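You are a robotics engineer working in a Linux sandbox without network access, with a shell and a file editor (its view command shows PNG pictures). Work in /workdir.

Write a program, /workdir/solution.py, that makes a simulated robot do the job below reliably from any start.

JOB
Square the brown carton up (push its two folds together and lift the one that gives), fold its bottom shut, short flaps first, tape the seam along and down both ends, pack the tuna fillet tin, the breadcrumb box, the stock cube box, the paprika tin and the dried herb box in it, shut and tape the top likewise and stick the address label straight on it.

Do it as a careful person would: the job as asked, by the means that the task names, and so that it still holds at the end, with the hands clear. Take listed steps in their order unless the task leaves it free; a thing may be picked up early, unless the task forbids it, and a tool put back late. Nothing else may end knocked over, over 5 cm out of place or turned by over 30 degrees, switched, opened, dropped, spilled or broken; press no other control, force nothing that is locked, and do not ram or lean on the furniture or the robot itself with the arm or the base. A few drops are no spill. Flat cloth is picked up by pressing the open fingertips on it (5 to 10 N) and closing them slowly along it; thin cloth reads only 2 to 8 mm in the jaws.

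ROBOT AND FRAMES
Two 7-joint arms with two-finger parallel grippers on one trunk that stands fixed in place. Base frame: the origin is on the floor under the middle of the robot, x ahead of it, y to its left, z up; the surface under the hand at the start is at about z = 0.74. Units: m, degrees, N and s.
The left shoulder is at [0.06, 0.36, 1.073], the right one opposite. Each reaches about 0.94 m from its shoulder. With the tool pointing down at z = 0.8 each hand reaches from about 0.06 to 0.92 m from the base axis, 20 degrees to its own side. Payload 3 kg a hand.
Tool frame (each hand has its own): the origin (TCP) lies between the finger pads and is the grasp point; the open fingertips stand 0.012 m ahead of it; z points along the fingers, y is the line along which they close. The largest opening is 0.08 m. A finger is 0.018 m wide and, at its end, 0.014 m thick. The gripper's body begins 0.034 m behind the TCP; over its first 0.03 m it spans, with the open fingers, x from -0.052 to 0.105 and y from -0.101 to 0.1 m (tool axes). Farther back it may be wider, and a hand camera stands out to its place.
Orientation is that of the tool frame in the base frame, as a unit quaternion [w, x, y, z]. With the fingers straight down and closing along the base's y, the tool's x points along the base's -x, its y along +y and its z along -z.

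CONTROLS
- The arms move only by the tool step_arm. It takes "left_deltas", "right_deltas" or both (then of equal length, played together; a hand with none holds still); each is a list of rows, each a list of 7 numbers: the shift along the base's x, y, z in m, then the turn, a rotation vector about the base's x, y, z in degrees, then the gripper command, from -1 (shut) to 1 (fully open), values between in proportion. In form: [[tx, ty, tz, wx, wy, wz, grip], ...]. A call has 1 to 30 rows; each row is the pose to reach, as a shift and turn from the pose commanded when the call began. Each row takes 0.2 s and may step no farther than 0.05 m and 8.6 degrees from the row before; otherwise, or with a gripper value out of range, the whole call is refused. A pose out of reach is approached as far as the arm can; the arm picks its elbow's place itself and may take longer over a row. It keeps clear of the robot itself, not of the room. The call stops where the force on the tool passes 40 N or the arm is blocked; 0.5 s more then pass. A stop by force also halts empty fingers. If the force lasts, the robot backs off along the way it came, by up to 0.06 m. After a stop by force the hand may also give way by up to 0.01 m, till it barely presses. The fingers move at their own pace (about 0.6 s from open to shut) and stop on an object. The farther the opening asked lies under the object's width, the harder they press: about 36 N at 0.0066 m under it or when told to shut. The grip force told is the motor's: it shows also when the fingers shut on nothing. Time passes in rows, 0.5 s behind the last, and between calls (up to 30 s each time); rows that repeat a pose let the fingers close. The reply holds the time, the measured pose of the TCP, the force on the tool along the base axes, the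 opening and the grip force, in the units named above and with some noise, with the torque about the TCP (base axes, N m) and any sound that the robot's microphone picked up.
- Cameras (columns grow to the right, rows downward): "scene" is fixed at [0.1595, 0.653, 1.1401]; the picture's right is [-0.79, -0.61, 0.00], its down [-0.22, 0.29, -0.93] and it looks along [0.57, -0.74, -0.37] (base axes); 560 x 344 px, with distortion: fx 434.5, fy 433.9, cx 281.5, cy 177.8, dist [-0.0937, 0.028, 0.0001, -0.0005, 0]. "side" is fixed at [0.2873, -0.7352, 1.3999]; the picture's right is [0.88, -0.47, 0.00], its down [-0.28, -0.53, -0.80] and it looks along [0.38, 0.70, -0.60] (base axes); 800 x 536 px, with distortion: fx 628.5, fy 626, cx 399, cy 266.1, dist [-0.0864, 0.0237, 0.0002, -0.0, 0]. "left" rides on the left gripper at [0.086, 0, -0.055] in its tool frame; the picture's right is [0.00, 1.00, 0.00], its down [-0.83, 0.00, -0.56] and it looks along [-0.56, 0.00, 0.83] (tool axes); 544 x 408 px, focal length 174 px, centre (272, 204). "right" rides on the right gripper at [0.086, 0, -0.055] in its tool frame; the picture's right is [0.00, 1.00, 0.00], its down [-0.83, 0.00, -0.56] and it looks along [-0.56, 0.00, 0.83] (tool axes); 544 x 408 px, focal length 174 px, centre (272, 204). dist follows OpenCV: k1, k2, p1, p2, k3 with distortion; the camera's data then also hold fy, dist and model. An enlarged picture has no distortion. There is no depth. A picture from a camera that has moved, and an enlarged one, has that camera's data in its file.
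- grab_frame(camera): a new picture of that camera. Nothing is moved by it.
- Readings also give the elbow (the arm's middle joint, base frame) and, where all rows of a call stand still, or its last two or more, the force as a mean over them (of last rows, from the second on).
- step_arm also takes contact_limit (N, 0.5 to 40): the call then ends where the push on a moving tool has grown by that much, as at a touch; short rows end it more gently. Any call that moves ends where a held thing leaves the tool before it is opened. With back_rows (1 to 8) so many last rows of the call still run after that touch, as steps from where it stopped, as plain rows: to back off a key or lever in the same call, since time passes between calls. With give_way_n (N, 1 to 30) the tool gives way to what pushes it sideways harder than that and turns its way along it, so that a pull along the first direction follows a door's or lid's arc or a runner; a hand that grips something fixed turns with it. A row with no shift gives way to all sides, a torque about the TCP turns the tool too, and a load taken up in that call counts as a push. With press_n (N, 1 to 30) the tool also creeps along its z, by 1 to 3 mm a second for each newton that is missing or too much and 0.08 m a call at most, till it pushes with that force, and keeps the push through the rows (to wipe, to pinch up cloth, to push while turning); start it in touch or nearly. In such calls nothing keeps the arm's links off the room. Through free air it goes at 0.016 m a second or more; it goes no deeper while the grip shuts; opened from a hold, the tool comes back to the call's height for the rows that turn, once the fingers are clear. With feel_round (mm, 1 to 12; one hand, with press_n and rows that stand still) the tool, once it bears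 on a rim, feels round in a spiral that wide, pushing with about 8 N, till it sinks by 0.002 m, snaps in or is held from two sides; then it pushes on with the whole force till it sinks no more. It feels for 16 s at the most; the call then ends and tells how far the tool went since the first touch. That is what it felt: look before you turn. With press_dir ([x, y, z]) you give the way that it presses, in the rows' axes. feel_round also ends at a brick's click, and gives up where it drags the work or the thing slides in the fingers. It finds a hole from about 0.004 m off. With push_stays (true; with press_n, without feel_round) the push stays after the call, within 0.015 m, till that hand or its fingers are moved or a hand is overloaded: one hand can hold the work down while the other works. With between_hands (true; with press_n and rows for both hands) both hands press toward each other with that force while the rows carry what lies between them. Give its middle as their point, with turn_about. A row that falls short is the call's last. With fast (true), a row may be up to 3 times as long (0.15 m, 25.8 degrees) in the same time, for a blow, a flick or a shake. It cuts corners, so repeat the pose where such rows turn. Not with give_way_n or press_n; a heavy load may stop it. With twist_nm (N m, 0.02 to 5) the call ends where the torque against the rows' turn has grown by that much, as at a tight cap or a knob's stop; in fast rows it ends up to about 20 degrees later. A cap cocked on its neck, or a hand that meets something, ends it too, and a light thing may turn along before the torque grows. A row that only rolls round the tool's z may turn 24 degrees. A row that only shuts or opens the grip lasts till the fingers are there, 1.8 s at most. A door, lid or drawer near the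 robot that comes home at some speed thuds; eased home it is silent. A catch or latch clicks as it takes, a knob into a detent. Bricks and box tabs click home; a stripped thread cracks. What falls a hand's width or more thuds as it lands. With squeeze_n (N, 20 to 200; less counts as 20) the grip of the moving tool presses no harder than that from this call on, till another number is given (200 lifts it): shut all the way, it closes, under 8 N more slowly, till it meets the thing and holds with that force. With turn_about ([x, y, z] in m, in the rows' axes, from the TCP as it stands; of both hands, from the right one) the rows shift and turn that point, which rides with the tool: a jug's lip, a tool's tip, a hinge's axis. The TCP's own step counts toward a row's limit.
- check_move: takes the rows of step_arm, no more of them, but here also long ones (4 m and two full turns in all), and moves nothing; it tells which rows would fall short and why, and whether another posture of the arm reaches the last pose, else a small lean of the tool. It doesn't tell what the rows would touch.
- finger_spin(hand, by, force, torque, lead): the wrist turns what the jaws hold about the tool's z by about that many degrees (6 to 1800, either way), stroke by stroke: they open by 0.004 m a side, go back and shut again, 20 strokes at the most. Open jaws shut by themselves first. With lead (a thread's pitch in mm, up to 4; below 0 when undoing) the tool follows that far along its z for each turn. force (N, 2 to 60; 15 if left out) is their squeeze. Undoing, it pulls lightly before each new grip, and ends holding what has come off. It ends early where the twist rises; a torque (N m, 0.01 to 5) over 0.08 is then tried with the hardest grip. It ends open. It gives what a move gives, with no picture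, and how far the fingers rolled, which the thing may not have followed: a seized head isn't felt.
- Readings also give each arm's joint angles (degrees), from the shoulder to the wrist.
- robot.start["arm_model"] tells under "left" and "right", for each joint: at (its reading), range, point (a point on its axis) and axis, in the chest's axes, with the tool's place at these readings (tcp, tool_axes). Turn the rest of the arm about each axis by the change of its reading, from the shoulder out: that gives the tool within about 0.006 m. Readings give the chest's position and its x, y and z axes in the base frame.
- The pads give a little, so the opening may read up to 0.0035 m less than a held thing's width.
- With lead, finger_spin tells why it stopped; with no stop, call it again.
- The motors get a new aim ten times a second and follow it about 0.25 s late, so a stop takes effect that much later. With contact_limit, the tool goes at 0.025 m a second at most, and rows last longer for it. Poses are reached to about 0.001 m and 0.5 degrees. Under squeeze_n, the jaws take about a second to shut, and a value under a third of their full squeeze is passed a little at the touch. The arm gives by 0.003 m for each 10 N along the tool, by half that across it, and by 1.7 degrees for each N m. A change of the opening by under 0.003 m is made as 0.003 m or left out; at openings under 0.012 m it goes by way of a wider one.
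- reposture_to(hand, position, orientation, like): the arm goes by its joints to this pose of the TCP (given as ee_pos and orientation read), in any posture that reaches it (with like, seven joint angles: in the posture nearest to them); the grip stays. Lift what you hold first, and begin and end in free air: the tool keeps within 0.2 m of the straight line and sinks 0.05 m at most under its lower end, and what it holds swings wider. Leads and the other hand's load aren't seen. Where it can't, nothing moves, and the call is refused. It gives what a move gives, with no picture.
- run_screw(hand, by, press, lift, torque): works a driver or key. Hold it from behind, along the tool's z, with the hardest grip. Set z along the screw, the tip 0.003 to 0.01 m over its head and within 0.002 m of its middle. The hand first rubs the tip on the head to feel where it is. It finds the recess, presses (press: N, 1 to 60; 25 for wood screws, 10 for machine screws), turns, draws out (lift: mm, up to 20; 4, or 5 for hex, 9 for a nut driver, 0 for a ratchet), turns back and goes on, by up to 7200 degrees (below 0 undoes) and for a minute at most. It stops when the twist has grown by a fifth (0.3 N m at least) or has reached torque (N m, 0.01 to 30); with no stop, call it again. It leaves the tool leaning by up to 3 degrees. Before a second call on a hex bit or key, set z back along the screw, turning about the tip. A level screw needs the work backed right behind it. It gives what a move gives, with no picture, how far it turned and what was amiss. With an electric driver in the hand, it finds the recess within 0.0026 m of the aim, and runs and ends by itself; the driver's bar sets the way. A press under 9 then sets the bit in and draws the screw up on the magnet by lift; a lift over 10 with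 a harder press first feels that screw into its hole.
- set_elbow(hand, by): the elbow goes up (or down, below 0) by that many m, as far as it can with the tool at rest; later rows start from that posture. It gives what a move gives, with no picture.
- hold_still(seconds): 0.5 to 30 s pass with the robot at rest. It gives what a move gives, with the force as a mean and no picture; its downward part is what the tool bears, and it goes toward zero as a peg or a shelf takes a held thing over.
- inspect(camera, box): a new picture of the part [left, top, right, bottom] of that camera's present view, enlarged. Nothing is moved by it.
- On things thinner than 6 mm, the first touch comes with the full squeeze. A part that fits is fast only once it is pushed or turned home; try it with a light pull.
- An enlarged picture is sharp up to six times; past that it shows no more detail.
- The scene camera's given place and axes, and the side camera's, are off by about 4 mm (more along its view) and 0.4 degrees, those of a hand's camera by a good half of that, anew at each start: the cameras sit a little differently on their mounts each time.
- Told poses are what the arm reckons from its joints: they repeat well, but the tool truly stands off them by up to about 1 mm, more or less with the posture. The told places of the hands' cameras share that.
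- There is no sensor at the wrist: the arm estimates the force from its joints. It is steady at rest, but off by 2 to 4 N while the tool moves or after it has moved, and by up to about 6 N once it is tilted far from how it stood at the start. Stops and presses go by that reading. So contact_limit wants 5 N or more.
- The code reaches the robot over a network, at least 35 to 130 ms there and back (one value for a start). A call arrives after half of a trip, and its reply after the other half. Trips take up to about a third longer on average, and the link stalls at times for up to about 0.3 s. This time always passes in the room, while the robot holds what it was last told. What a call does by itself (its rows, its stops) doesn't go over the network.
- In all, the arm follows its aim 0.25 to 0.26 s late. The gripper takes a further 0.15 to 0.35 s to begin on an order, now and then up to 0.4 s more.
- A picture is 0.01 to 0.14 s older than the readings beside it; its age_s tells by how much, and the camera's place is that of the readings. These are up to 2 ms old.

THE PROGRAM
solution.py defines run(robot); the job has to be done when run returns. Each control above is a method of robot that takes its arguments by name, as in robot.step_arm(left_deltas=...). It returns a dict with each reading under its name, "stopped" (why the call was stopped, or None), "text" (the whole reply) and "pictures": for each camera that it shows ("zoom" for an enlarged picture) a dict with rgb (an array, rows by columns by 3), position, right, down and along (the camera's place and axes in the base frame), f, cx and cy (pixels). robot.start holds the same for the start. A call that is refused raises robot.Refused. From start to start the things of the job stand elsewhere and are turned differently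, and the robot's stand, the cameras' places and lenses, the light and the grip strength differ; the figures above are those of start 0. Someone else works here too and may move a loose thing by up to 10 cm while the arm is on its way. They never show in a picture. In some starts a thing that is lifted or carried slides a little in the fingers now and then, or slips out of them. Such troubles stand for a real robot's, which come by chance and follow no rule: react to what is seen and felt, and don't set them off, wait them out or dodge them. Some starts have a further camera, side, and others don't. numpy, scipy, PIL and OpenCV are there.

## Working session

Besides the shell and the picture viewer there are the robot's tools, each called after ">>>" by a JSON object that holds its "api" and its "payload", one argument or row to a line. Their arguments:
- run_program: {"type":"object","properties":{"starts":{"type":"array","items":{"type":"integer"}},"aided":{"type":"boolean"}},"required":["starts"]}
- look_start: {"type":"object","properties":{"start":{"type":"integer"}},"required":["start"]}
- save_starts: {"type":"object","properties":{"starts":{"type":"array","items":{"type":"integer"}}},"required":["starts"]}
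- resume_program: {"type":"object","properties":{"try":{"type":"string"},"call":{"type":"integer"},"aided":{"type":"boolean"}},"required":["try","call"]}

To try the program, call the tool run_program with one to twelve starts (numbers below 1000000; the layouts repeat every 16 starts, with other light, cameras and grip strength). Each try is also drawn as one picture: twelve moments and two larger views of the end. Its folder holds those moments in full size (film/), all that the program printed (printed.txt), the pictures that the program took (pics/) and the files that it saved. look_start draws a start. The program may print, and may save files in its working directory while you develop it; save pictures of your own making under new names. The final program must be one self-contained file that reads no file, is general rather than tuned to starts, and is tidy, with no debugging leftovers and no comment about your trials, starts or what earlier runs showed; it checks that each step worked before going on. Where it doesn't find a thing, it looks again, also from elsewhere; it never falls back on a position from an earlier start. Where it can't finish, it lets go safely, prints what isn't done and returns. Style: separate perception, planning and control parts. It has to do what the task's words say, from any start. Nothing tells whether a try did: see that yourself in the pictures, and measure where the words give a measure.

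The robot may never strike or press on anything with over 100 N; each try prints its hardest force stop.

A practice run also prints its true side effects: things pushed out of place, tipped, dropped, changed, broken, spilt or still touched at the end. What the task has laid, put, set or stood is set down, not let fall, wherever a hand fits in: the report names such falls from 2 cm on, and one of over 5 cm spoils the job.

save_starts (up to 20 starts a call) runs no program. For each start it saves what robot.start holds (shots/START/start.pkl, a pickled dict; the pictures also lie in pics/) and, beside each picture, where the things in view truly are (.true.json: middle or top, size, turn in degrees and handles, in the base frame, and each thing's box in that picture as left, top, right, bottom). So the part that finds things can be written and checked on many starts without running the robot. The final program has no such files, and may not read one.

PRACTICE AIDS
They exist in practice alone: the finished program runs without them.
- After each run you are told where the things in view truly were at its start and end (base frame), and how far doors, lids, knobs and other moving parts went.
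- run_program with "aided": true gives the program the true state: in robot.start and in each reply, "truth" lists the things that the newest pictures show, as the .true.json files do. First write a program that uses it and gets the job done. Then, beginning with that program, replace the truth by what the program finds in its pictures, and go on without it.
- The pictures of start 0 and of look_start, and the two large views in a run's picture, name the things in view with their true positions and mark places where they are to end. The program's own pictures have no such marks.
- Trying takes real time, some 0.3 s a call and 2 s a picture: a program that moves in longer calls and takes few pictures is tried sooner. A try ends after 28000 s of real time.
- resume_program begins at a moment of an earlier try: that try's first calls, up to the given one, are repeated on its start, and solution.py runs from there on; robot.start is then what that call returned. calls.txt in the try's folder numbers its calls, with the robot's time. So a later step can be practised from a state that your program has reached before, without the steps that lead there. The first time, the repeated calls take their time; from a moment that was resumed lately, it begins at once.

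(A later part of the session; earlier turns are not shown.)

>>> {"api": "resume_program", "payload": {
  "try": "011_start0",
  "call": 45,
  "aided": true
}}

```text
start 0: the program ran to its end; ended at 96 s after 34 calls; force stops 1, the hardest at 40 N; side effects: none; picture: runs/014_start0/film.png
truly, at the start (base frame, m): brown carton middle [0.739, -0.123, 0.744], turned -105.0 degrees; tuna fillet tin middle [0.571, 0.208, 0.753], turned 135.0 degrees; brown carton inside top [0.701, -0.113, 0.82], turned -105.0 degrees; breadcrumb box middle [0.733, 0.211, 0.756], turned 93.0 degrees; stock cube box middle [0.557, 0.097, 0.752], turned -92.0 degrees; paprika tin middle [0.637, 0.083, 0.755], turned -93.0 degrees; dried herb box middle [0.75, 0.07, 0.753], turned -89.0 degrees; address label middle [0.843, 0.168, 0.815], turned -107.0 degrees; brown carton back bottom flap middle [0.621, -0.247, 0.753], turned to 0.0 degrees (shut 90.0, open 0.0); brown carton right bottom flap middle [0.616, -0.282, 0.746], turned to -0.0 degrees (shut 90.0, open 0.0); brown carton front bottom flap middle [0.658, -0.102, 0.744], turned to 0.0 degrees (shut 90.0, open 0.0); slim hot pepper tuna can middle [0.605, 0.363, 0.768], turned -65.0 degrees; brown carton left bottom flap middle [0.671, -0.069, 0.75], turned to 0.0 degrees (shut 90.0, open 0.0); brown carton back wall middle [0.702, -0.268, 0.753], turned to 178.0 degrees (shut 90.0, open 0.0); brown carton right wall middle [0.693, -0.302, 0.746], turned to 2.0 degrees (shut 90.0, open 0.0); slim sweet corn tuna can middle [0.605, 0.445, 0.768], turned -125.0 degrees
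truly, at the end (base frame, m): brown carton middle [0.667, -0.168, 0.744], turned -91.0 degrees; tuna fillet tin middle [0.571, 0.208, 0.753], turned 135.0 degrees; brown carton inside top [0.628, -0.168, 0.82], turned -91.0 degrees; breadcrumb box middle [0.733, 0.211, 0.756], turned 93.0 degrees; stock cube box middle [0.557, 0.097, 0.752], turned -92.0 degrees; paprika tin middle [0.637, 0.083, 0.755], turned -93.0 degrees; dried herb box middle [0.75, 0.07, 0.753], turned -89.0 degrees; address label middle [0.843, 0.168, 0.815], turned -107.0 degrees; brown carton back wall middle [0.665, -0.313, 0.789], turned to 164.0 degrees (shut 90.0, open 0.0); brown carton right wall middle [0.664, -0.351, 0.764], turned to 16.0 degrees (shut 90.0, open 0.0); brown carton back bottom flap middle [0.581, -0.311, 0.789], turned to 0.0 degrees (shut 90.0, open 0.0); brown carton back top flap middle [0.749, -0.314, 0.789], turned to 0.0 degrees (shut 90.0, open 0.0); brown carton right bottom flap middle [0.584, -0.35, 0.764], turned to -0.0 degrees (shut 90.0, open 0.0); red tape gun middle [0.738, -0.535, 0.769], turned -2.0 degrees; brown carton front bottom flap middle [0.583, -0.167, 0.744], turned to 0.1 degrees (shut 90.0, open 0.0); brown carton front top flap middle [0.751, -0.17, 0.744], turned to 0.0 degrees (shut 90.0, open 0.0)
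truly, parts that move: brown carton back bottom flap turns from 90 (shut) to 0 (open) degrees: 0 at the start, 0 to 0 on the way, 0 at the end; brown carton right bottom flap turns from 90 (shut) to 0 (open) degrees: -0 at the start, -0 to -0 on the way, -0 at the end; brown carton front bottom flap turns from 90 (shut) to 0 (open) degrees: 0 at the start, 0 to 0.1 on the way, 0.1 at the end; brown carton left bottom flap turns from 90 (shut) to 0 (open) degrees: 0 at the start, 0 to 0 on the way, 0 at the end; brown carton back wall turns from 90 (shut) to 0 (open) degrees: 178 at the start, 121 to 178 on the way, 164 at the end; brown carton right wall turns from 90 (shut) to 0 (open) degrees: 2 at the start, 2 to 59 on the way, 16 at the end; brown carton left wall turns from 90 (shut) to 0 (open) degrees: 59 at the start, 16 to 59 on the way, 16 at the end; brown carton left top flap turns from 90 (shut) to 0 (open) degrees: 0 at the start, 0 to 0 on the way, 0 at the end
    STATE  BaW=121 C[0.666, -0.164, 0.744] yaw-91.0 tilt0 FBoF=0.1 FTF=0.1 LBoF=0 LTF=0 LW=59 RBoF=-0 RTF=-0 RW=59
3 shifted FL [-0.7  1.9  0.2] FR [ 0.3 -0.8 -1.5] W [57.5] C [0.667, -0.169, 0.744] -91.0 0 {} stopped in row 3 (left hand): the force on the tool passed its limit at 40 N (the readings are from after the stop); the commanded pose is now the measured one
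5 70 FL [-0.7  0.8 -1.1] FR [-0.1 -0.5 -0.2] W [16.0] C [0.667, -0.168, 0.744] -91.0 0 {} 
7 80 FL [-0.7  0.9 -0.9] FR [ 0.2  0.2 -0.7] W [16.0] C [0.667, -0.168, 0.744] -91.0 0 {} 
9 88 FL [-0.7  0.9 -0.8] FR [-0.4  0.  -0.7] W [16.0] C [0.667, -0.168, 0.744] -91.0 0 {} 
11 left off FL [-0.8 -0.8 -0.5] FR [-0.6  0.  -0.6] W [16.0] C [0.667, -0.168, 0.744] -91.0 0 {} 
13 left away FL [-0.3 -0.2 -0.8] FR [ 0.   1.7 -0.4] W [16.0] C [0.667, -0.168, 0.744] -91.0 0 {} 
15 100 FL [ 0.  -0.3 -0.3] FR [ 0.1 -1.1 -0.4] W [16.0] C [0.667, -0.168, 0.744] -91.0 0 {} 
17 110 FL [ 0.  -0.4 -0.4] FR [-0.6  0.1  0. ] W [16.0] C [0.667, -0.168, 0.744] -91.0 0 {} 
19 120 FL [ 0.  -0.4 -0.4] FR [ 0.9  0.2 -0.4] W [16.0] C [0.667, -0.168, 0.744] -91.0 0 {} 
21 130 FL [-0.2 -0.2 -0.2] FR [ 1.1 -0.1  0.2] W [16.0] C [0.667, -0.168, 0.744] -91.0 0 {} 
24 120 FL [-0.1 -0.7 -0.8] FR [-1.3  1.  -0.4] W [16.0] C [0.667, -0.168, 0.744] -91.0 0 {} 
26 110 FL [-0.5 -0.7 -1. ] FR [ 0.3  1.2 -0.5] W [16.0] C [0.667, -0.168, 0.744] -91.0 0 {} 
28 100 FL [-0.5 -0.7 -0.9] FR [-0.4  1.5 -2.1] W [16.0] C [0.667, -0.168, 0.744] -91.0 0 {} 
30 90 FL [-0.1  0.  -0.1] FR [-0.4  2.5 -0.3] W [16.0] C [0.667, -0.168, 0.744] -91.0 0 {} 
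32 released FL [-0.1  0.1 -0.1] FR [-0.7  1.6 -2. ] W [16.0] C [0.667, -0.168, 0.744] -91.0 0 {} 
34 20s FL [-0.1  0.  -0.1] FR [-0.7  1.6 -1.5] W [16.0] C [0.667, -0.168, 0.744] -91.0 0 {}
```

```bash
cd /workdir && cat dev/lib.py && cat solution.py && ls runs
```

```text
import numpy as np, json, pickle, time
from scipy.spatial.transform import Rotation as Rot
np.set_printoptions(precision=4, suppress=True, linewidth=160)
def unit(v):
    v=np.asarray(v,float); return v/np.linalg.norm(v)
def rot(axis,deg):
    return Rot.from_rotvec(unit(axis)*np.radians(deg)).as_matrix()
X,Y,Z=np.eye(3)
DOWN=np.array([[-1,0,0],[0,1,0],[0,0,-1.]]).T
def frame(z,y=None,x=None):
    z=unit(z)
    if y is not None:
        y=unit(np.asarray(y,float)-z*np.dot(y,z)); x=np.cross(y,z)
    else:
        x=unit(np.asarray(x,float)-z*np.dot(x,z)); y=np.cross(z,x)
    return np.column_stack([x,y,z])
def down(yaw=0): return rot(Z,yaw)@DOWN
def quat2R(q): return Rot.from_quat([q[1],q[2],q[3],q[0]]).as_matrix()
def R2quat(R):
    q=Rot.from_matrix(R).as_quat(); return [float(q[3]),float(q[0]),float(q[1]),float(q[2])]
def rv(R): return np.degrees(Rot.from_matrix(R).as_rotvec())
def gcmd(w): return float(np.clip(w/0.04-1,-1,1))
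class Bot:
    def __init__(s,robot):
        s.r=robot; s.last=robot.start; s.cmd={}; s.grip={}; s.n=0; s.verbose=True
        for h in('left','right'):
            s.sync(h)
            s.grip[h]=0.0 if s.last[h+'_grasp_force']>3 else s.last[h+'_opening']
    def pos(s,h): return np.array(s.last[h+'_ee_pos'])
    def R(s,h): return quat2R(s.last[h+'_orientation'])
    def F(s,h): return np.array(s.last[h+'_wrist_force'])
    def T(s,h): return np.array(s.last[h+'_wrist_torque'])
    def sync(s,h): s.cmd[h]=(s.pos(h),s.R(h))
    def call(s,name,**k):
        s.n+=1
        r=getattr(s.r,name)(**k)
        if 'left_ee_pos' in r: s.last=r
        return r
    def show(s,tag='',hands=('left','right')):
        o=f'[{s.n}] t={s.last["t"]} {tag}'
        for h in hands:
            o+=f' |{h[0]} p{s.pos(h)} F{s.F(h)} T{s.T(h)} o{s.last[h+"_opening"]} g{s.last[h+"_grasp_force"]}'
            e=np.linalg.norm(s.pos(h)-s.cmd[h][0]); a=np.linalg.norm(rv(s.R(h)@s.cmd[h][1].T))
            if e>0.003 or a>1.5: o+=f' ERR {e*1000:.0f}mm {a:.1f}deg'
        if s.last.get('stopped'): o+=' STOP '+str(s.last['stopped'])
        for l in s.last['text'].split('\n'):
            if 'sound' in l.lower() or 'hear' in l.lower(): o+=' ## '+l
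        print(o)
    def play(s,rows,tag='',**k):
        """rows: {hand:[(p,R,opening)...]}"""
        n=len(next(iter(rows.values()))); i=0
        while i<n:
            j=min(n,i+30)
            for h in rows:
                for m in range(i,j):
                    if np.linalg.norm(rv(rows[h][m][1]@s.cmd[h][1].T))>165: j=m; break
            a={h+'_deltas':[[*map(float,p-s.cmd[h][0]),*map(float,rv(R@s.cmd[h][1].T)),gcmd(g)] for p,R,g in rows[h][i:j]] for h in rows}
            r=s.call('step_arm',**a,**k)
            for h in rows:
                s.cmd[h]=rows[h][j-1][:2]; s.grip[h]=rows[h][j-1][2]
            if s.verbose: s.show(tag,tuple(rows))
            short=any(np.linalg.norm(s.pos(h)-s.cmd[h][0])>0.02 for h in rows) and 'press_n' not in k
            if short and s.verbose: print('   SHORT', [l for l in r['text'].split('\n') if not any(l.startswith(x) for x in ('left_','right_','chest','t:'))])
            if short: r['stopped']=r['stopped'] or 'short'
            if r['stopped'] or 'press_n' in k or 'give_way_n' in k:
                for h in rows: s.sync(h)
            if r['stopped']: return r
            i=j
        return r
    def go(s,left=None,right=None,v=0.04,w=7.5,tag='',hold=0,**k):
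        """each: list of waypoints (p,R,g), None entries keep; both lists same length"""
        W={h:([x] if isinstance(x,tuple) else x) for h,x in(('left',left),('right',right)) if x is not None}
        cur={h:(*s.cmd[h],s.grip[h]) for h in W}; rows={h:[] for h in W}
        for i in range(max(len(x) for x in W.values())):
            nxt={}
            for h in W:
                t=W[h][min(i,len(W[h])-1)]; t=tuple(t)+(None,)*(3-len(t))
                nxt[h]=tuple(cur[h][m] if t[m] is None else (np.asarray(t[m],float) if m<2 else t[m]) for m in range(3))
            n=max(max(int(np.ceil(np.linalg.norm(nxt[h][0]-cur[h][0])/v-1e-6)),int(np.ceil(np.linalg.norm(rv(nxt[h][1]@cur[h][1].T))/w-1e-6)),1) for h in W)
            for h in W:
                d=Rot.from_matrix(nxt[h][1]@cur[h][1].T).as_rotvec()
                for m in range(1,n+1):
                    f=m/n
                    rows[h].append((cur[h][0]+f*(nxt[h][0]-cur[h][0]),Rot.from_rotvec(d*f).as_matrix()@cur[h][1],nxt[h][2]))
            cur=nxt
        for h in W: rows[h]+=[rows[h][-1]]*hold
        return s.play(rows,tag,**k)
    def mv(s,h,*wp,**k): return s.go(**{h:list(wp)},**k)
    def pic(s,cam,box=None):
        if box is None: r=s.call('grab_frame',camera=cam); p=r['pictures'][cam]
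        else: r=s.call('inspect',camera=cam,box=[int(b) for b in box]); p=r['pictures']['zoom']
        s.truth={t['name']:t for t in r.get('truth',[])}
        return p
    def at(s,cam,P,half):
        """zoom of a camera on a world point; half = half width in m"""
        c=s.camera(cam); H,W=c['rgb'].shape[:2]
        u,v=project(c,P); d=np.dot(np.asarray(P)-c['position'],c['along']); w=min(max(half*c['f']/d,W/12),W/2); h=w*H/W
        u=np.clip(u,w,W-w); v=np.clip(v,h,H-h)
        return s.pic(cam,[u-w,v-h,u+w,v+h])
    def camera(s,cam):
        if cam in('scene','side'): return s.fixed[cam]
        c=dict(s.fixed[cam]); R=s.R(cam)
        c['position']=s.pos(cam)+R@np.array([0.086,0,-0.055]); c['right']=R@Y; c['down']=R@unit([-0.826,0,-0.563]); c['along']=R@unit([-0.563,0,0.826])
        return c
    @property
    def fixed(s):
        if not hasattr(s,'_f'):
            s._f=s.r.start.get('pictures') or {}
            if 'scene' not in s._f or 'left' not in s._f: s._f=pickle.load(open(f'/workdir/shots/{START[0]}/start.pkl','rb'))['pictures']
        return s._f
    def state(s,cam='side',P=None,half=0.3,tag=''):
        p=s.pic(cam) if P is None else s.at(cam,P,half)
        o=[]
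        for n,t in s.truth.items():
            if n=='brown carton': o.append(f"C{t['centre']} yaw{t['yaw']} tilt{t['tilt']}")
            elif n.startswith('brown carton') and 'now' in t: o.append(''.join(w[0].upper()+(w[1] if w in('back','bottom') else '') for w in n.split()[2:])+f"={t['now']:g}")
            elif 'gun' in n or 'tape' in n: o.append(f"{n}{t.get('centre')} yaw{t.get('yaw')} tilt{t.get('tilt')}")
        print('    STATE',tag,' '.join(sorted(o)))
        return p
START=[0]
def project(c,P):
    d=np.asarray(P,float)-np.array(c['position']); z=d@np.array(c['along'])
    x=d@np.array(c['right'])/z; y=d@np.array(c['down'])/z
    if c.get('dist') is not None:
        k=c['dist']; r2=x*x+y*y; f=1+k[0]*r2+k[1]*r2*r2; x,y=x*f,y*f
    return np.stack([c['cx']+c['f']*x,c['cy']+c.get('fy',c['f'])*y],-1)
def ray(c,u,v):
    x=(np.asarray(u,float)-c['cx'])/c['f']; y=(np.asarray(v,float)-c['cy'])/c.get('fy',c['f'])
    if c.get('dist') is not None:
        k=c['dist']; x0,y0=x,y
        for _ in range(8):
            r2=x*x+y*y; f=1+k[0]*r2+k[1]*r2*r2; x,y=x0/f,y0/f
    return x[...,None]*np.array(c['right'])+y[...,None]*np.array(c['down'])+np.array(c['along'])
def onz(c,u,v,z):
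    d=ray(c,u,v); p=np.array(c['position']); return p+d*((z-p[2])/d[...,2])[...,None]
def look_pose(cam,target,up=Z):
    """tool pose with camera at cam looking at target; the picture's down is toward `up` (camera hangs upside down when tool points ahead)"""
    a=unit(np.array(target)-np.array(cam)); d=unit(np.array(up,float)-a*np.dot(up,a)); r=np.cross(d,a)
    C=np.column_stack([r,d,a]); Ct=np.column_stack([Y,unit([-0.826,0,-0.563]),unit([-0.563,0,0.826])])
    R=C@Ct.T
    return np.array(cam)-R@np.array([0.086,0,-0.055]),R
def carton(b,cam='side'):
    b.state(cam)
    t=b.truth['brown carton']; c=np.array(t['centre']); c[2]=0.742; a=np.radians(t['yaw']); u=np.array([np.cos(a),np.sin(a),0]); w=np.cross(Z,u)
    return c,u,w
def walls(b,tag='',cam='scene',P=(0.66,-0.2,0.8),half=0.3):
    b.at(cam,np.array(P),half); T=b.truth
    W=[T[k]['now'] for k in ('brown carton right wall','brown carton left wall') if k in T]
    C=T.get('brown carton',{})
    fl={''.join(w[0].upper() for w in k.split()[2:4])+('' if 'back' not in k else 'a'):t['now'] for k,t in T.items() if 'flap' in k and abs(t['now'])>1}
    print(b.n,tag,'FL',b.F('left'),'FR',b.F('right'),'W',W[:1],'C',C.get('centre'),C.get('yaw'),C.get('tilt'),fl,b.last['stopped'] or '')
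    return W[0] if W else None
import sys; sys.path.insert(0,'/workdir/dev')
from lib import *
def run(robot):
    b=Bot(robot); t0=time.time(); b.verbose=False
    c,u,w=carton(b,'scene')
    arc=lambda th: 0.15*(u*np.cos(np.radians(th))+Z*np.sin(np.radians(th)))
    pr=b.pos('right'); pl=b.pos('left'); R0=b.R('right'); L0=b.R('left')
    e=pr+R0@np.array([0.009,0,0.012]); el=pl+L0@np.array([-0.009,0,0.012])
    p0=e-arc(59)
    def at(th,sh,k=0.0):
        return (p0+u*sh+arc(th)*(1-k/0.15)-R0@np.array([0.009,0,0.012]),R0)
    def lf(tilt,sh):
        R=frame(-Z*np.cos(np.radians(tilt))+u*np.sin(np.radians(tilt)),x=-u)
        E=el+u*sh; E[2]=0.743+0.018*np.sin(np.radians(tilt))
        return (E-R@np.array([-0.009,0,0.012]),R)
    b.go([lf(7,0.06),lf(30,0.065)],[at(59,0.06),at(59,0.06)],v=0.01,w=3,hold=2); walls(b,'shifted')
    for th in (70,80,88):
        b.mv('right',at(th-5,0.06),at(th,0.06,0.001),v=0.01,hold=2); walls(b,th)
    pl=b.pos('left')
    b.mv('left',(pl-u*0.02+Z*0.01,),v=0.004); walls(b,'left off')
    b.mv('left',(pl-u*0.08+Z*0.1,),(pl-u*0.2+Z*0.25,)); walls(b,'left away')
    for th in (100,110,120,130):
        b.mv('right',at(th-5,0.06,0.001),at(th,0.06,0.001),v=0.01,hold=2); walls(b,th)
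    b.at('side',c+u*0.07,0.3)
    for th in (120,110,100,90):
        b.mv('right',at(th,0.06,-0.012),v=0.01,hold=2); walls(b,th)
    b.mv('right',(b.pos('right')+u*0.03+Z*0.03,),v=0.01); walls(b,'released')
    b.call('hold_still',seconds=20); th=walls(b,'20s')
002_start0
003_start0
004_start0
005_start0
006_start0
007_start0
008_start0
009_start0
010_start0
011_start0
012_start0
013_start0
014_start0
```

View /workdir/start0/pics/000_side.png

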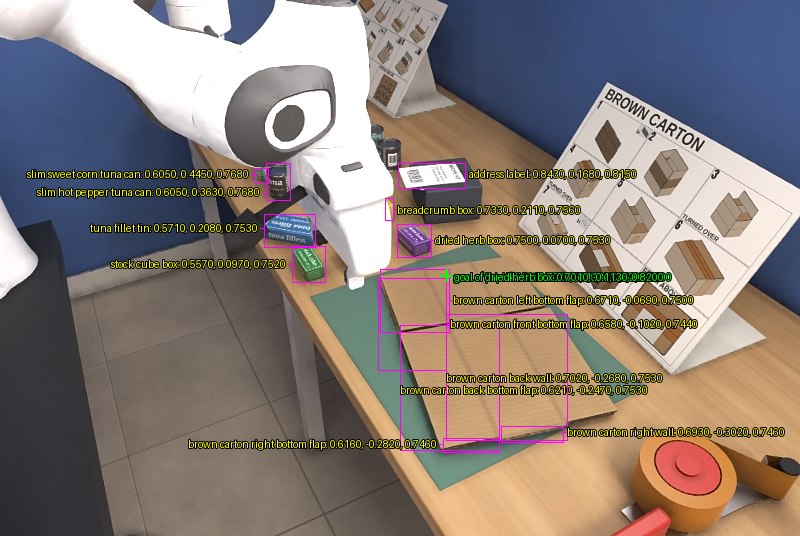

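```bash
cd /workdir && ls shots/0 shots/0/pics 2>/dev/null; python3 -c "
import json,glob
f=[x for x in glob.glob('shots/0/**/*.true.json',recursive=True) if 'side' in x][0]
d=json.load(open(f))
d=d if isinstance(d,list) else d.get('things',d)
for t in d: print(t)
"; cat runs/011_start0/calls.txt | tail -30
```

```text
shots/0:
pics
start.pkl

shots/0/pics:
000_left.json
000_left.png
000_left.true.json
000_right.json
000_right.png
000_right.true.json
000_scene.json
000_scene.png
000_scene.true.json
000_side.json
000_side.png
000_side.true.json
{'name': 'brown carton', 'centre': [0.739, -0.123, 0.744], 'size': [0.22, 0.091, 0.004], 'yaw': -105.0, 'tilt': 0, 'foot_top_z': [0.742, 0.745]}
{'name': 'tuna fillet tin', 'centre': [0.571, 0.208, 0.753], 'size': [0.1, 0.055, 0.027], 'yaw': 135.0, 'tilt': 0, 'foot_top_z': [0.74, 0.767], 'box': [264, 214, 315, 247]}
{'name': 'brown carton inside', 'top': [0.701, -0.113, 0.82], 'size': [0.208, 0.138], 'yaw': -105.0}
{'name': 'breadcrumb box', 'centre': [0.733, 0.211, 0.756], 'size': [0.088, 0.052, 0.032], 'yaw': 93.0, 'tilt': 0, 'foot_top_z': [0.74, 0.772], 'box': [385, 198, 393, 220]}
{'name': 'stock cube box', 'centre': [0.557, 0.097, 0.752], 'size': [0.068, 0.034, 0.024], 'yaw': -92.0, 'tilt': 0, 'foot_top_z': [0.74, 0.764], 'box': [292, 246, 325, 282]}
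{'name': 'paprika tin', 'centre': [0.637, 0.083, 0.755], 'size': [0.066, 0.042, 0.03], 'yaw': -93.0, 'tilt': 0, 'foot_top_z': [0.74, 0.77]}
{'name': 'dried herb box', 'centre': [0.75, 0.07, 0.753], 'size': [0.06, 0.036, 0.026], 'yaw': -89.0, 'tilt': 0, 'foot_top_z': [0.74, 0.766], 'box': [397, 224, 431, 257]}
{'name': 'address label', 'centre': [0.843, 0.168, 0.815], 'size': [0.076, 0.114, 0.0], 'yaw': -107.0, 'tilt': 0, 'foot_top_z': [0.814, 0.816], 'box': [398, 163, 465, 188]}
{'name': 'brown carton back bottom flap', 'centre': [0.621, -0.247, 0.753], 'handles': [[0.583, -0.274, 0.753]], 'moves': 'turns', 'axis': [-0.25, -0.97, 0.0], 'pivot': [0.657, -0.257, 0.753], 'now': 0.0, 'shut_open': [90.0, 0.0], 'box': [400, 325, 499, 450]}
{'name': 'brown carton right bottom flap', 'centre': [0.616, -0.282, 0.746], 'handles': [[0.593, -0.252, 0.746]], 'moves': 'turns', 'axis': [0.25, 0.97, -0.03], 'pivot': [0.652, -0.292, 0.746], 'now': -0.0, 'shut_open': [90.0, 0.0], 'box': [443, 438, 499, 452]}
{'name': 'brown carton front bottom flap', 'centre': [0.658, -0.102, 0.744], 'handles': [[0.638, -0.06, 0.744]], 'moves': 'turns', 'axis': [0.25, 0.97, 0.0], 'pivot': [0.695, -0.112, 0.744], 'now': 0.0, 'shut_open': [90.0, 0.0], 'box': [378, 278, 446, 370]}
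{'name': 'slim hot pepper tuna can', 'centre': [0.605, 0.363, 0.768], 'size': [0.053, 0.053, 0.056], 'yaw': -65.0, 'tilt': 0, 'foot_top_z': [0.74, 0.796], 'box': [266, 163, 290, 200]}
{'name': 'brown carton left bottom flap', 'centre': [0.671, -0.069, 0.75], 'handles': [[0.636, -0.085, 0.751]], 'moves': 'turns', 'axis': [-0.25, -0.97, 0.03], 'pivot': [0.708, -0.079, 0.75], 'now': 0.0, 'shut_open': [90.0, 0.0], 'box': [380, 269, 449, 332]}
{'name': 'brown carton back wall', 'centre': [0.702, -0.268, 0.753], 'moves': 'turns', 'axis': [-0.97, 0.25, 0.0], 'pivot': [0.674, -0.375, 0.751], 'now': 178.0, 'shut_open': [90.0, 0.0], 'box': [446, 314, 567, 440]}
{'name': 'brown carton right wall', 'centre': [0.693, -0.302, 0.746], 'moves': 'turns', 'axis': [-0.97, 0.25, 0.0], 'pivot': [0.712, -0.23, 0.745], 'now': 2.0, 'shut_open': [90.0, 0.0], 'box': [501, 426, 563, 442]}
{'name': 'slim sweet corn tuna can', 'centre': [0.605, 0.445, 0.768], 'size': [0.053, 0.053, 0.056], 'yaw': -125.0, 'tilt': 0, 'foot_top_z': [0.74, 0.796], 'box': [255, 168, 268, 183]}
27 31.1 s inspect
28 32.9 s step_arm
29 33.0 s inspect
30 35.4 s step_arm
31 35.4 s inspect
32 37.8 s step_arm
33 37.9 s inspect
34 40.3 s step_arm
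35 40.3 s inspect
36 40.4 s inspect
37 40.5 s grab_frame
38 42.5 s step_arm
39 42.7 s inspect
40 44.5 s step_arm
41 44.6 s inspect
42 46.3 s step_arm
43 46.4 s inspect
44 48.4 s step_arm
45 48.5 s inspect
46 49.8 s step_arm
47 49.9 s inspect
48 51.3 s step_arm
49 51.4 s inspect
50 52.8 s step_arm
51 52.8 s inspect
52 54.2 s step_arm
53 54.3 s inspect
54 55.9 s step_arm
55 55.9 s inspect
56 56.0 s inspect
```

```bash
cd /workdir && ls runs/014_start0 runs/011_start0 runs/011_start0/film runs/011_start0/pics; cat runs/012_start0/printed.txt | cut -c1-250 | tail -30
```

```text
runs/011_start0:
calls.txt
film
film.png
pics
printed.txt
solution.py

runs/011_start0/film:
00_0s.png
01_7s.png
02_13s.png
03_19s.png
04_26s.png
05_31s.png
06_31s.png
07_38s.png
08_40s.png
09_46s.png
10_51s.png
11_56s.png

runs/011_start0/pics:
043_zoom.json
043_zoom.png
044_scene.json
044_scene.png
046_zoom.json
046_zoom.png
048_zoom.json
048_zoom.png
051_zoom.json
051_zoom.png
053_zoom.json
053_zoom.png
055_zoom.json
055_zoom.png
057_zoom.json
057_zoom.png
060_zoom.json
060_zoom.png
062_zoom.json
062_zoom.png
064_zoom.json
064_zoom.png
065_zoom.json
065_zoom.png

runs/014_start0:
calls.txt
film
film.png
pics
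printed.txt
solution.py
    STATE  BaW=121 C[0.666, -0.164, 0.744] yaw-91.0 tilt0 FTF=0.1 LBoF=0 LTF=0 LW=59 RBoF=-0 RTF=-0 RW=59
3 released FL [-0.3  4.   3.9] FR [ 0.4  2.2 -0.3] W [45.3] C [0.665, -0.167, 0.757] -91.0 7 {} 
5 5s FL [0.2 3.6 3.5] FR [0.5 2.  0. ] W [45.3] C [0.665, -0.167, 0.757] -91.0 7 {} 
7 25s FL [0.2 3.5 3.6] FR [0.5 1.8 0. ] W [45.3] C [0.665, -0.167, 0.757] -91.0 7 {} 
10 72 FL [-0.7  2.4  4. ] FR [-1.8 -0.1 -1.2] W [15.3] C [0.666, -0.167, 0.744] -91.0 0 {} 
12 left away FL [-1.   0.6  0.7] FR [-1.3  0.5 -1. ] W [15.3] C [0.666, -0.167, 0.744] -91.0 0 {} 
14 80 FL [-1.   0.7  0.7] FR [-0.4  0.5 -2. ] W [15.3] C [0.666, -0.167, 0.744] -91.0 0 {} 
16 90 FL [-0.7  0.7  0.5] FR [ 0.6 -0.6  0.6] W [15.3] C [0.666, -0.167, 0.744] -91.0 0 {} 
18 100 FL [-0.7  0.7  0.6] FR [ 0.  -0.6 -1.4] W [15.3] C [0.666, -0.167, 0.744] -91.0 0 {} 
20 110 FL [-0.4  1.   0.4] FR [-0.6 -0.9 -0.3] W [15.3] C [0.666, -0.167, 0.744] -91.0 0 {} 
23 released FL [-0.9  1.2  0.2] FR [ 0.7  2.9 -0.7] W [15.3] C [0.666, -0.167, 0.744] -91.0 0 {} 
25 20s FL [-1.   1.1  0.1] FR [ 0.6  2.6 -0.8] W [15.3] C [0.666, -0.167, 0.744] -91.0 0 {} 
```

View /workdir/runs/011_start0/film.png

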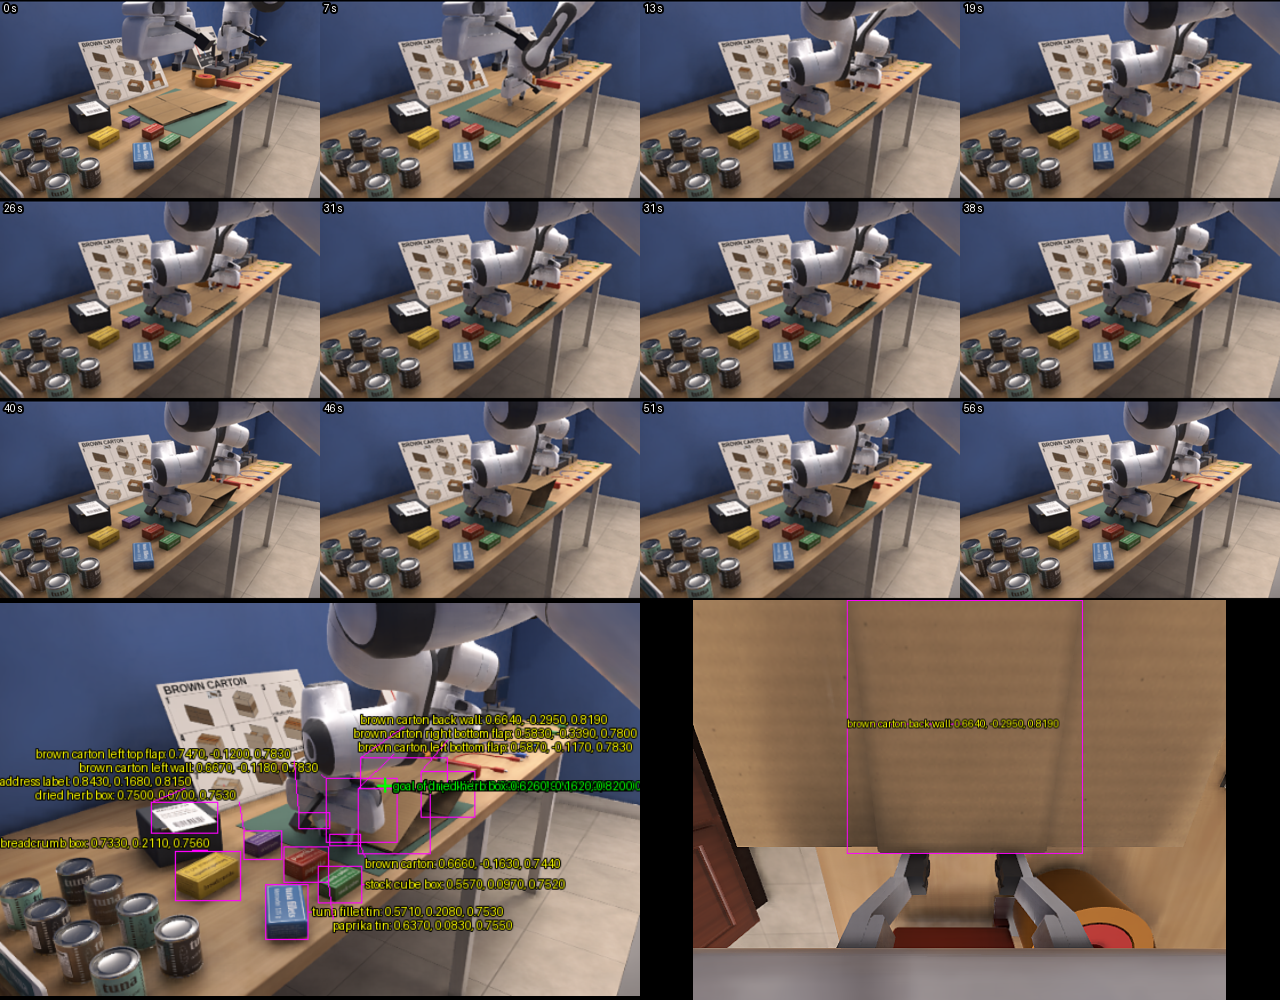

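```bash
cd /workdir && cat runs/011_start0/solution.py; cat runs/011_start0/printed.txt | cut -c1-220; cat runs/010_start0/solution.py
```

```text
import sys; sys.path.insert(0,'/workdir/dev')
from lib import *
def run(robot):
    b=Bot(robot); t0=time.time(); b.verbose=False
    c,u,w=carton(b,'scene')
    def st(tag=''):
        b.at('scene',c+u*0.07+Z*0.05,0.3); T=b.truth
        W=[T[k]['now'] for k in ('brown carton right wall','brown carton left wall') if k in T]
        print(b.n,tag,'FL',b.F('left'),'FR',b.F('right'),'pR',b.pos('right'),'RW',W,'C',T['brown carton']['tilt'],T['brown carton']['centre'],b.last['stopped'])
    RR=b.R('right'); RL=b.R('left')
    # measured poses are where the carton is; commanded ones lie 17 mm deeper
    pl=b.pos('left'); pr=b.pos('right')
    arc=lambda th: 0.15*(u*np.cos(np.radians(th))+Z*np.sin(np.radians(th)))
    b.go((pl-u*0.014,),(pr+u*0.010,),v=0.003,hold=2); st('eased')
    b.sync('left'); b.sync('right'); p0=b.pos('right')-arc(24)
    for th in (35,45,60):
        b.mv('right',*[(p0+arc(a),) for a in np.linspace(th-10,th,3)[1:]],v=0.01,hold=2); st(th)
    for th in (55,50,45,40,30):
        b.mv('right',(p0+arc(th),),v=0.01,hold=2); st(th)
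    b.at('side',c+u*0.07,0.3)
    STATE  BaW=156.1 C[0.669, -0.165, 0.744] yaw-91.0 tilt0 FTF=0 LBoF=0 LTF=0 LW=24 RBoF=-0 RTF=-0 RW=24
3 eased FL [-0.2  6.6  2.4] FR [ 1.7 -7.5  2.6] pR [ 0.6621 -0.4243  0.8099] RW [22.1, 22.1] C 0 [0.666, -0.164, 0.744] None
5 35 FL [-0.5  7.2  2.5] FR [-1.2 -9.6  2.1] pR [ 0.6626 -0.4105  0.836 ] RW [33.5, 33.5] C 0 [0.666, -0.164, 0.744] None
7 45 FL [-0.7  7.9  2.6] FR [-1.5 -9.5  7.1] pR [ 0.6627 -0.3937  0.8574] RW [44.0, 44.0] C 0 [0.666, -0.164, 0.744] None
9 60 FL [-2.9 10.4  4.1] FR [  0.2 -10.7   5.4] pR [ 0.6636 -0.3643  0.8816] RW [59.0, 59.0] C 0 [0.666, -0.164, 0.744] None
11 55 FL [-0.6  8.8  3.6] FR [-1.4 -4.7  9.2] pR [ 0.6634 -0.3729  0.876 ] RW [54.8, 54.8] C 0 [0.666, -0.164, 0.744] None
13 50 FL [-0.8  9.   3.9] FR [ 0.9 -6.3  8.5] pR [ 0.6634 -0.3838  0.8672] RW [49.4, 49.4] C 0 [0.666, -0.164, 0.744] None
15 45 FL [-0.6  8.9  3.8] FR [-0.5 -6.2  7.1] pR [ 0.6629 -0.3933  0.8579] RW [44.1, 44.1] C 0 [0.666, -0.164, 0.744] None
17 40 FL [-0.5  8.7  3.8] FR [-1.  -6.5  5.5] pR [ 0.6628 -0.4023  0.8475] RW [38.8, 38.8] C 0 [0.666, -0.163, 0.744] None
19 30 FL [-0.7  8.7  4. ] FR [ 1.4 -7.4  4.5] pR [ 0.6624 -0.4168  0.825 ] RW [28.4, 28.4] C 0 [0.666, -0.163, 0.744] None
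import sys; sys.path.insert(0,'/workdir/dev')
from lib import *
def run(robot):
    b=Bot(robot); t0=time.time()
    c,u,w=carton(b)
    def tool(side,tilt,cam=1):  # side +1: right hand; camera outward
        z=-Z*np.cos(np.radians(tilt))-side*u*np.sin(np.radians(tilt))
        return frame(z,x=side*u*cam)
    def tcp(edge,R,cam=1): # inner edge of the fingertip
        return edge-R@np.array([-0.009*cam,0,0.012])
    b.verbose=False
    def st():
        b.at('scene',c+u*0.07,0.3); T=b.truth
        print(b.n,'FL',b.F('left'),'FR',b.F('right'),'zR',b.pos('right')[2],'RW',T['brown carton right wall']['now'],'tilt',T['brown carton']['tilt'],T['brown carton']['centre'][2],b.last['stopped'])
        return T['brown carton right wall']['now']
    tl,hl,tr,hr=7,0.002,20,0.0075
    RL=tool(-1,tl); RR=tool(1,tr,-1)
    pl=tcp(c-u*(0.11+0.012)+Z*hl,RL); pr=tcp(c+u*(0.26+0.015)+Z*hr,RR,-1)
    b.go((pl+Z*0.12,RL,0.04),(pr+Z*0.12,RR,0.04),tag='above')
    b.go((pl+Z*0.01,RL),(pr+Z*0.01,RR),tag='down')
    b.go((pl,),(pr,),v=0.004,tag='down')
    b.go((pl+u*0.012,),(pr-u*0.015,),v=0.004,hold=2)
    for d in (0.006,0.010,0.014,0.017,0.019):
        b.go((pl+u*(0.012+d),),(pr-u*(0.015+d),),v=0.002,hold=3); st()
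    p0=b.cmd['right'][0]
    for dz in (0.003,0.006,0.01,0.015,0.02,0.03,0.04,0.05):
        b.mv('right',(p0+Z*dz-u*dz*dz/0.5,),v=0.002,hold=3)
        if st()>20 or b.last['stopped']: break
    b.at('side',c+u*0.07,0.3)
```

```bash
cd /workdir && cat runs/005_start0/solution.py | head -30; python3 - <<'E'
import pickle
s=pickle.load(open('shots/0/start.pkl','rb'))
print(s.keys())
import json
print(json.dumps(s['arm_model'])[:3000])
E
```

```text
import sys; sys.path.insert(0,'/workdir/dev')
from lib import *
def run(robot):
    b=Bot(robot); t0=time.time()
    c=np.array([0.739,-0.123,0.742]); a=np.radians(-105); u=np.array([np.cos(a),np.sin(a),0]); w=np.cross(Z,u)
    m=c+u*0.075
    R=down(-15)
    b.mv('right',(m+Z*0.06,R,0.08),(m+Z*0.027,))
    b.mv('right',(None,),press_n=6,hold=8)
    b.mv('right',(np.array([0.66,-0.24,b.pos('right')[2]]),down(0)),press_n=6,v=0.01,w=2)
    b.mv('right',(b.pos('right')+Z*0.1,))
    b.state('side',m,0.35)
    t=b.truth['brown carton']; c=np.array(t['centre']); c[2]=0.742; a=np.radians(t['yaw']); u=np.array([np.cos(a),np.sin(a),0]); w=np.cross(Z,u)
    def tool(side,tilt,cam=1):  # side +1: right hand; camera outward
        z=-Z*np.cos(np.radians(tilt))-side*u*np.sin(np.radians(tilt))
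        return frame(z,x=side*u*cam)
    def tcp(edge,R): # inner edge of the fingertip
        return edge-R@np.array([-0.009,0,0.012])
    RL=tool(-1,10); RR=tool(1,0)
    pl=tcp(c-u*(0.11+0.012)+Z*0.005,RL); pr=tcp(c+u*(0.26+0.015)+Z*0.002,RR)
    b.go((pl+Z*0.12,RL,0.05),(pr+Z*0.12,RR,0.05),tag='above')
    b.go((pl+Z*0.01,),(pr+Z*0.01,),tag='down')
    b.go((pl,),(pr,),v=0.004,tag='down')
    b.mv('left',(pl+u*0.012,),v=0.004,tag='l in',hold=2)
    for i in range(8):
        b.mv('right',(pr-u*(0.008+0.003*i),),v=0.004,hold=2)
        if np.dot(b.F('right'),u)>8: break
    b.show(); b.state('scene',c+u*0.07,0.3)
    p0=b.cmd['right'][0]
    for th in (8,15,25):
dict_keys(['stopped', 'text', 't', 'left_ee_pos', 'left_orientation', 'left_wrist_force', 'left_wrist_torque', 'left_opening', 'left_grasp_force', 'left_joint angles', 'left_elbow', 'right_ee_pos', 'right_orientation', 'right_wrist_force', 'right_wrist_torque', 'right_opening', 'right_grasp_force', 'right_joint angles', 'right_elbow', 'chest position', 'chest axes', 'pictures', 'arm_model'])
{"left": {"at": [8.59, -15.85, 7.83, 144.14, 2.71, 51.59, 14.43], "range": [[-164.0, 164.0], [-99.0, 99.0], [-164.0, 164.0], [6.0, 174.0], [-164.0, 164.0], [-33.0, 179.0], [-209.0, 119.0]], "point": [[0.06, 0.36, 0.0], [0.06, 0.36, 0.0], [-0.0254, 0.3729, 0.304], [0.0507, 0.35, 0.3263], [0.3907, 0.2585, 0.1524], [0.3907, 0.2585, 0.1524], [0.476, 0.2366, 0.0454]], "axis": [[0.0, 0.0, -1.0], [0.1493, 0.9888, 0.0], [0.2701, -0.0408, -0.962], [0.2775, 0.96, 0.0372], [-0.759, 0.1953, 0.6211], [0.2494, 0.9684, 0.0002], [-0.0002, -0.0001, 1.0]], "slides": [false, false, false, false, false, false, false], "tcp": [0.476, 0.2366, -0.0546], "tool_axes": [[-1.0, 0.0001, -0.0002], [0.0001, 1.0, 0.0001], [0.0002, 0.0001, -1.0]]}, "right":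 {"at": [15.89, -5.78, 5.26, 140.3, 0.74, 45.48, 20.57], "range": [[-164.0, 164.0], [-99.0, 99.0], [-164.0, 164.0], [6.0, 174.0], [-164.0, 164.0], [-33.0, 179.0], [-209.0, 119.0]], "point": [[0.06, -0.36, 0.0], [0.06, -0.36, 0.0], [0.0294, -0.3687, 0.3144], [0.1059, -0.3391, 0.3227], [0.4159, -0.2214, 0.1121], [0.4159, -0.2214, 0.1121], [0.4982, -0.1904, 0.0051]], "axis": [[0.0, 0.0, 1.0], [-0.2738, 0.9618, 0.0], [-0.0969, -0.0276, 0.9949], [-0.3604, 0.9327, -0.0092], [0.6672, 0.2509, -0.7014], [-0.352, 0.936, -0.0001], [-0.0002, -0.0002, -1.0]], "slides": [false, false, false, false, false, false, false], "tcp": [0.4982, -0.1904, -0.0949], "tool_axes": [[-1.0, -0.0008, 0.0002], [-0.0008, 1.0, -0.0002], [-0.0002, -0.0002, -1.0]]}}
```

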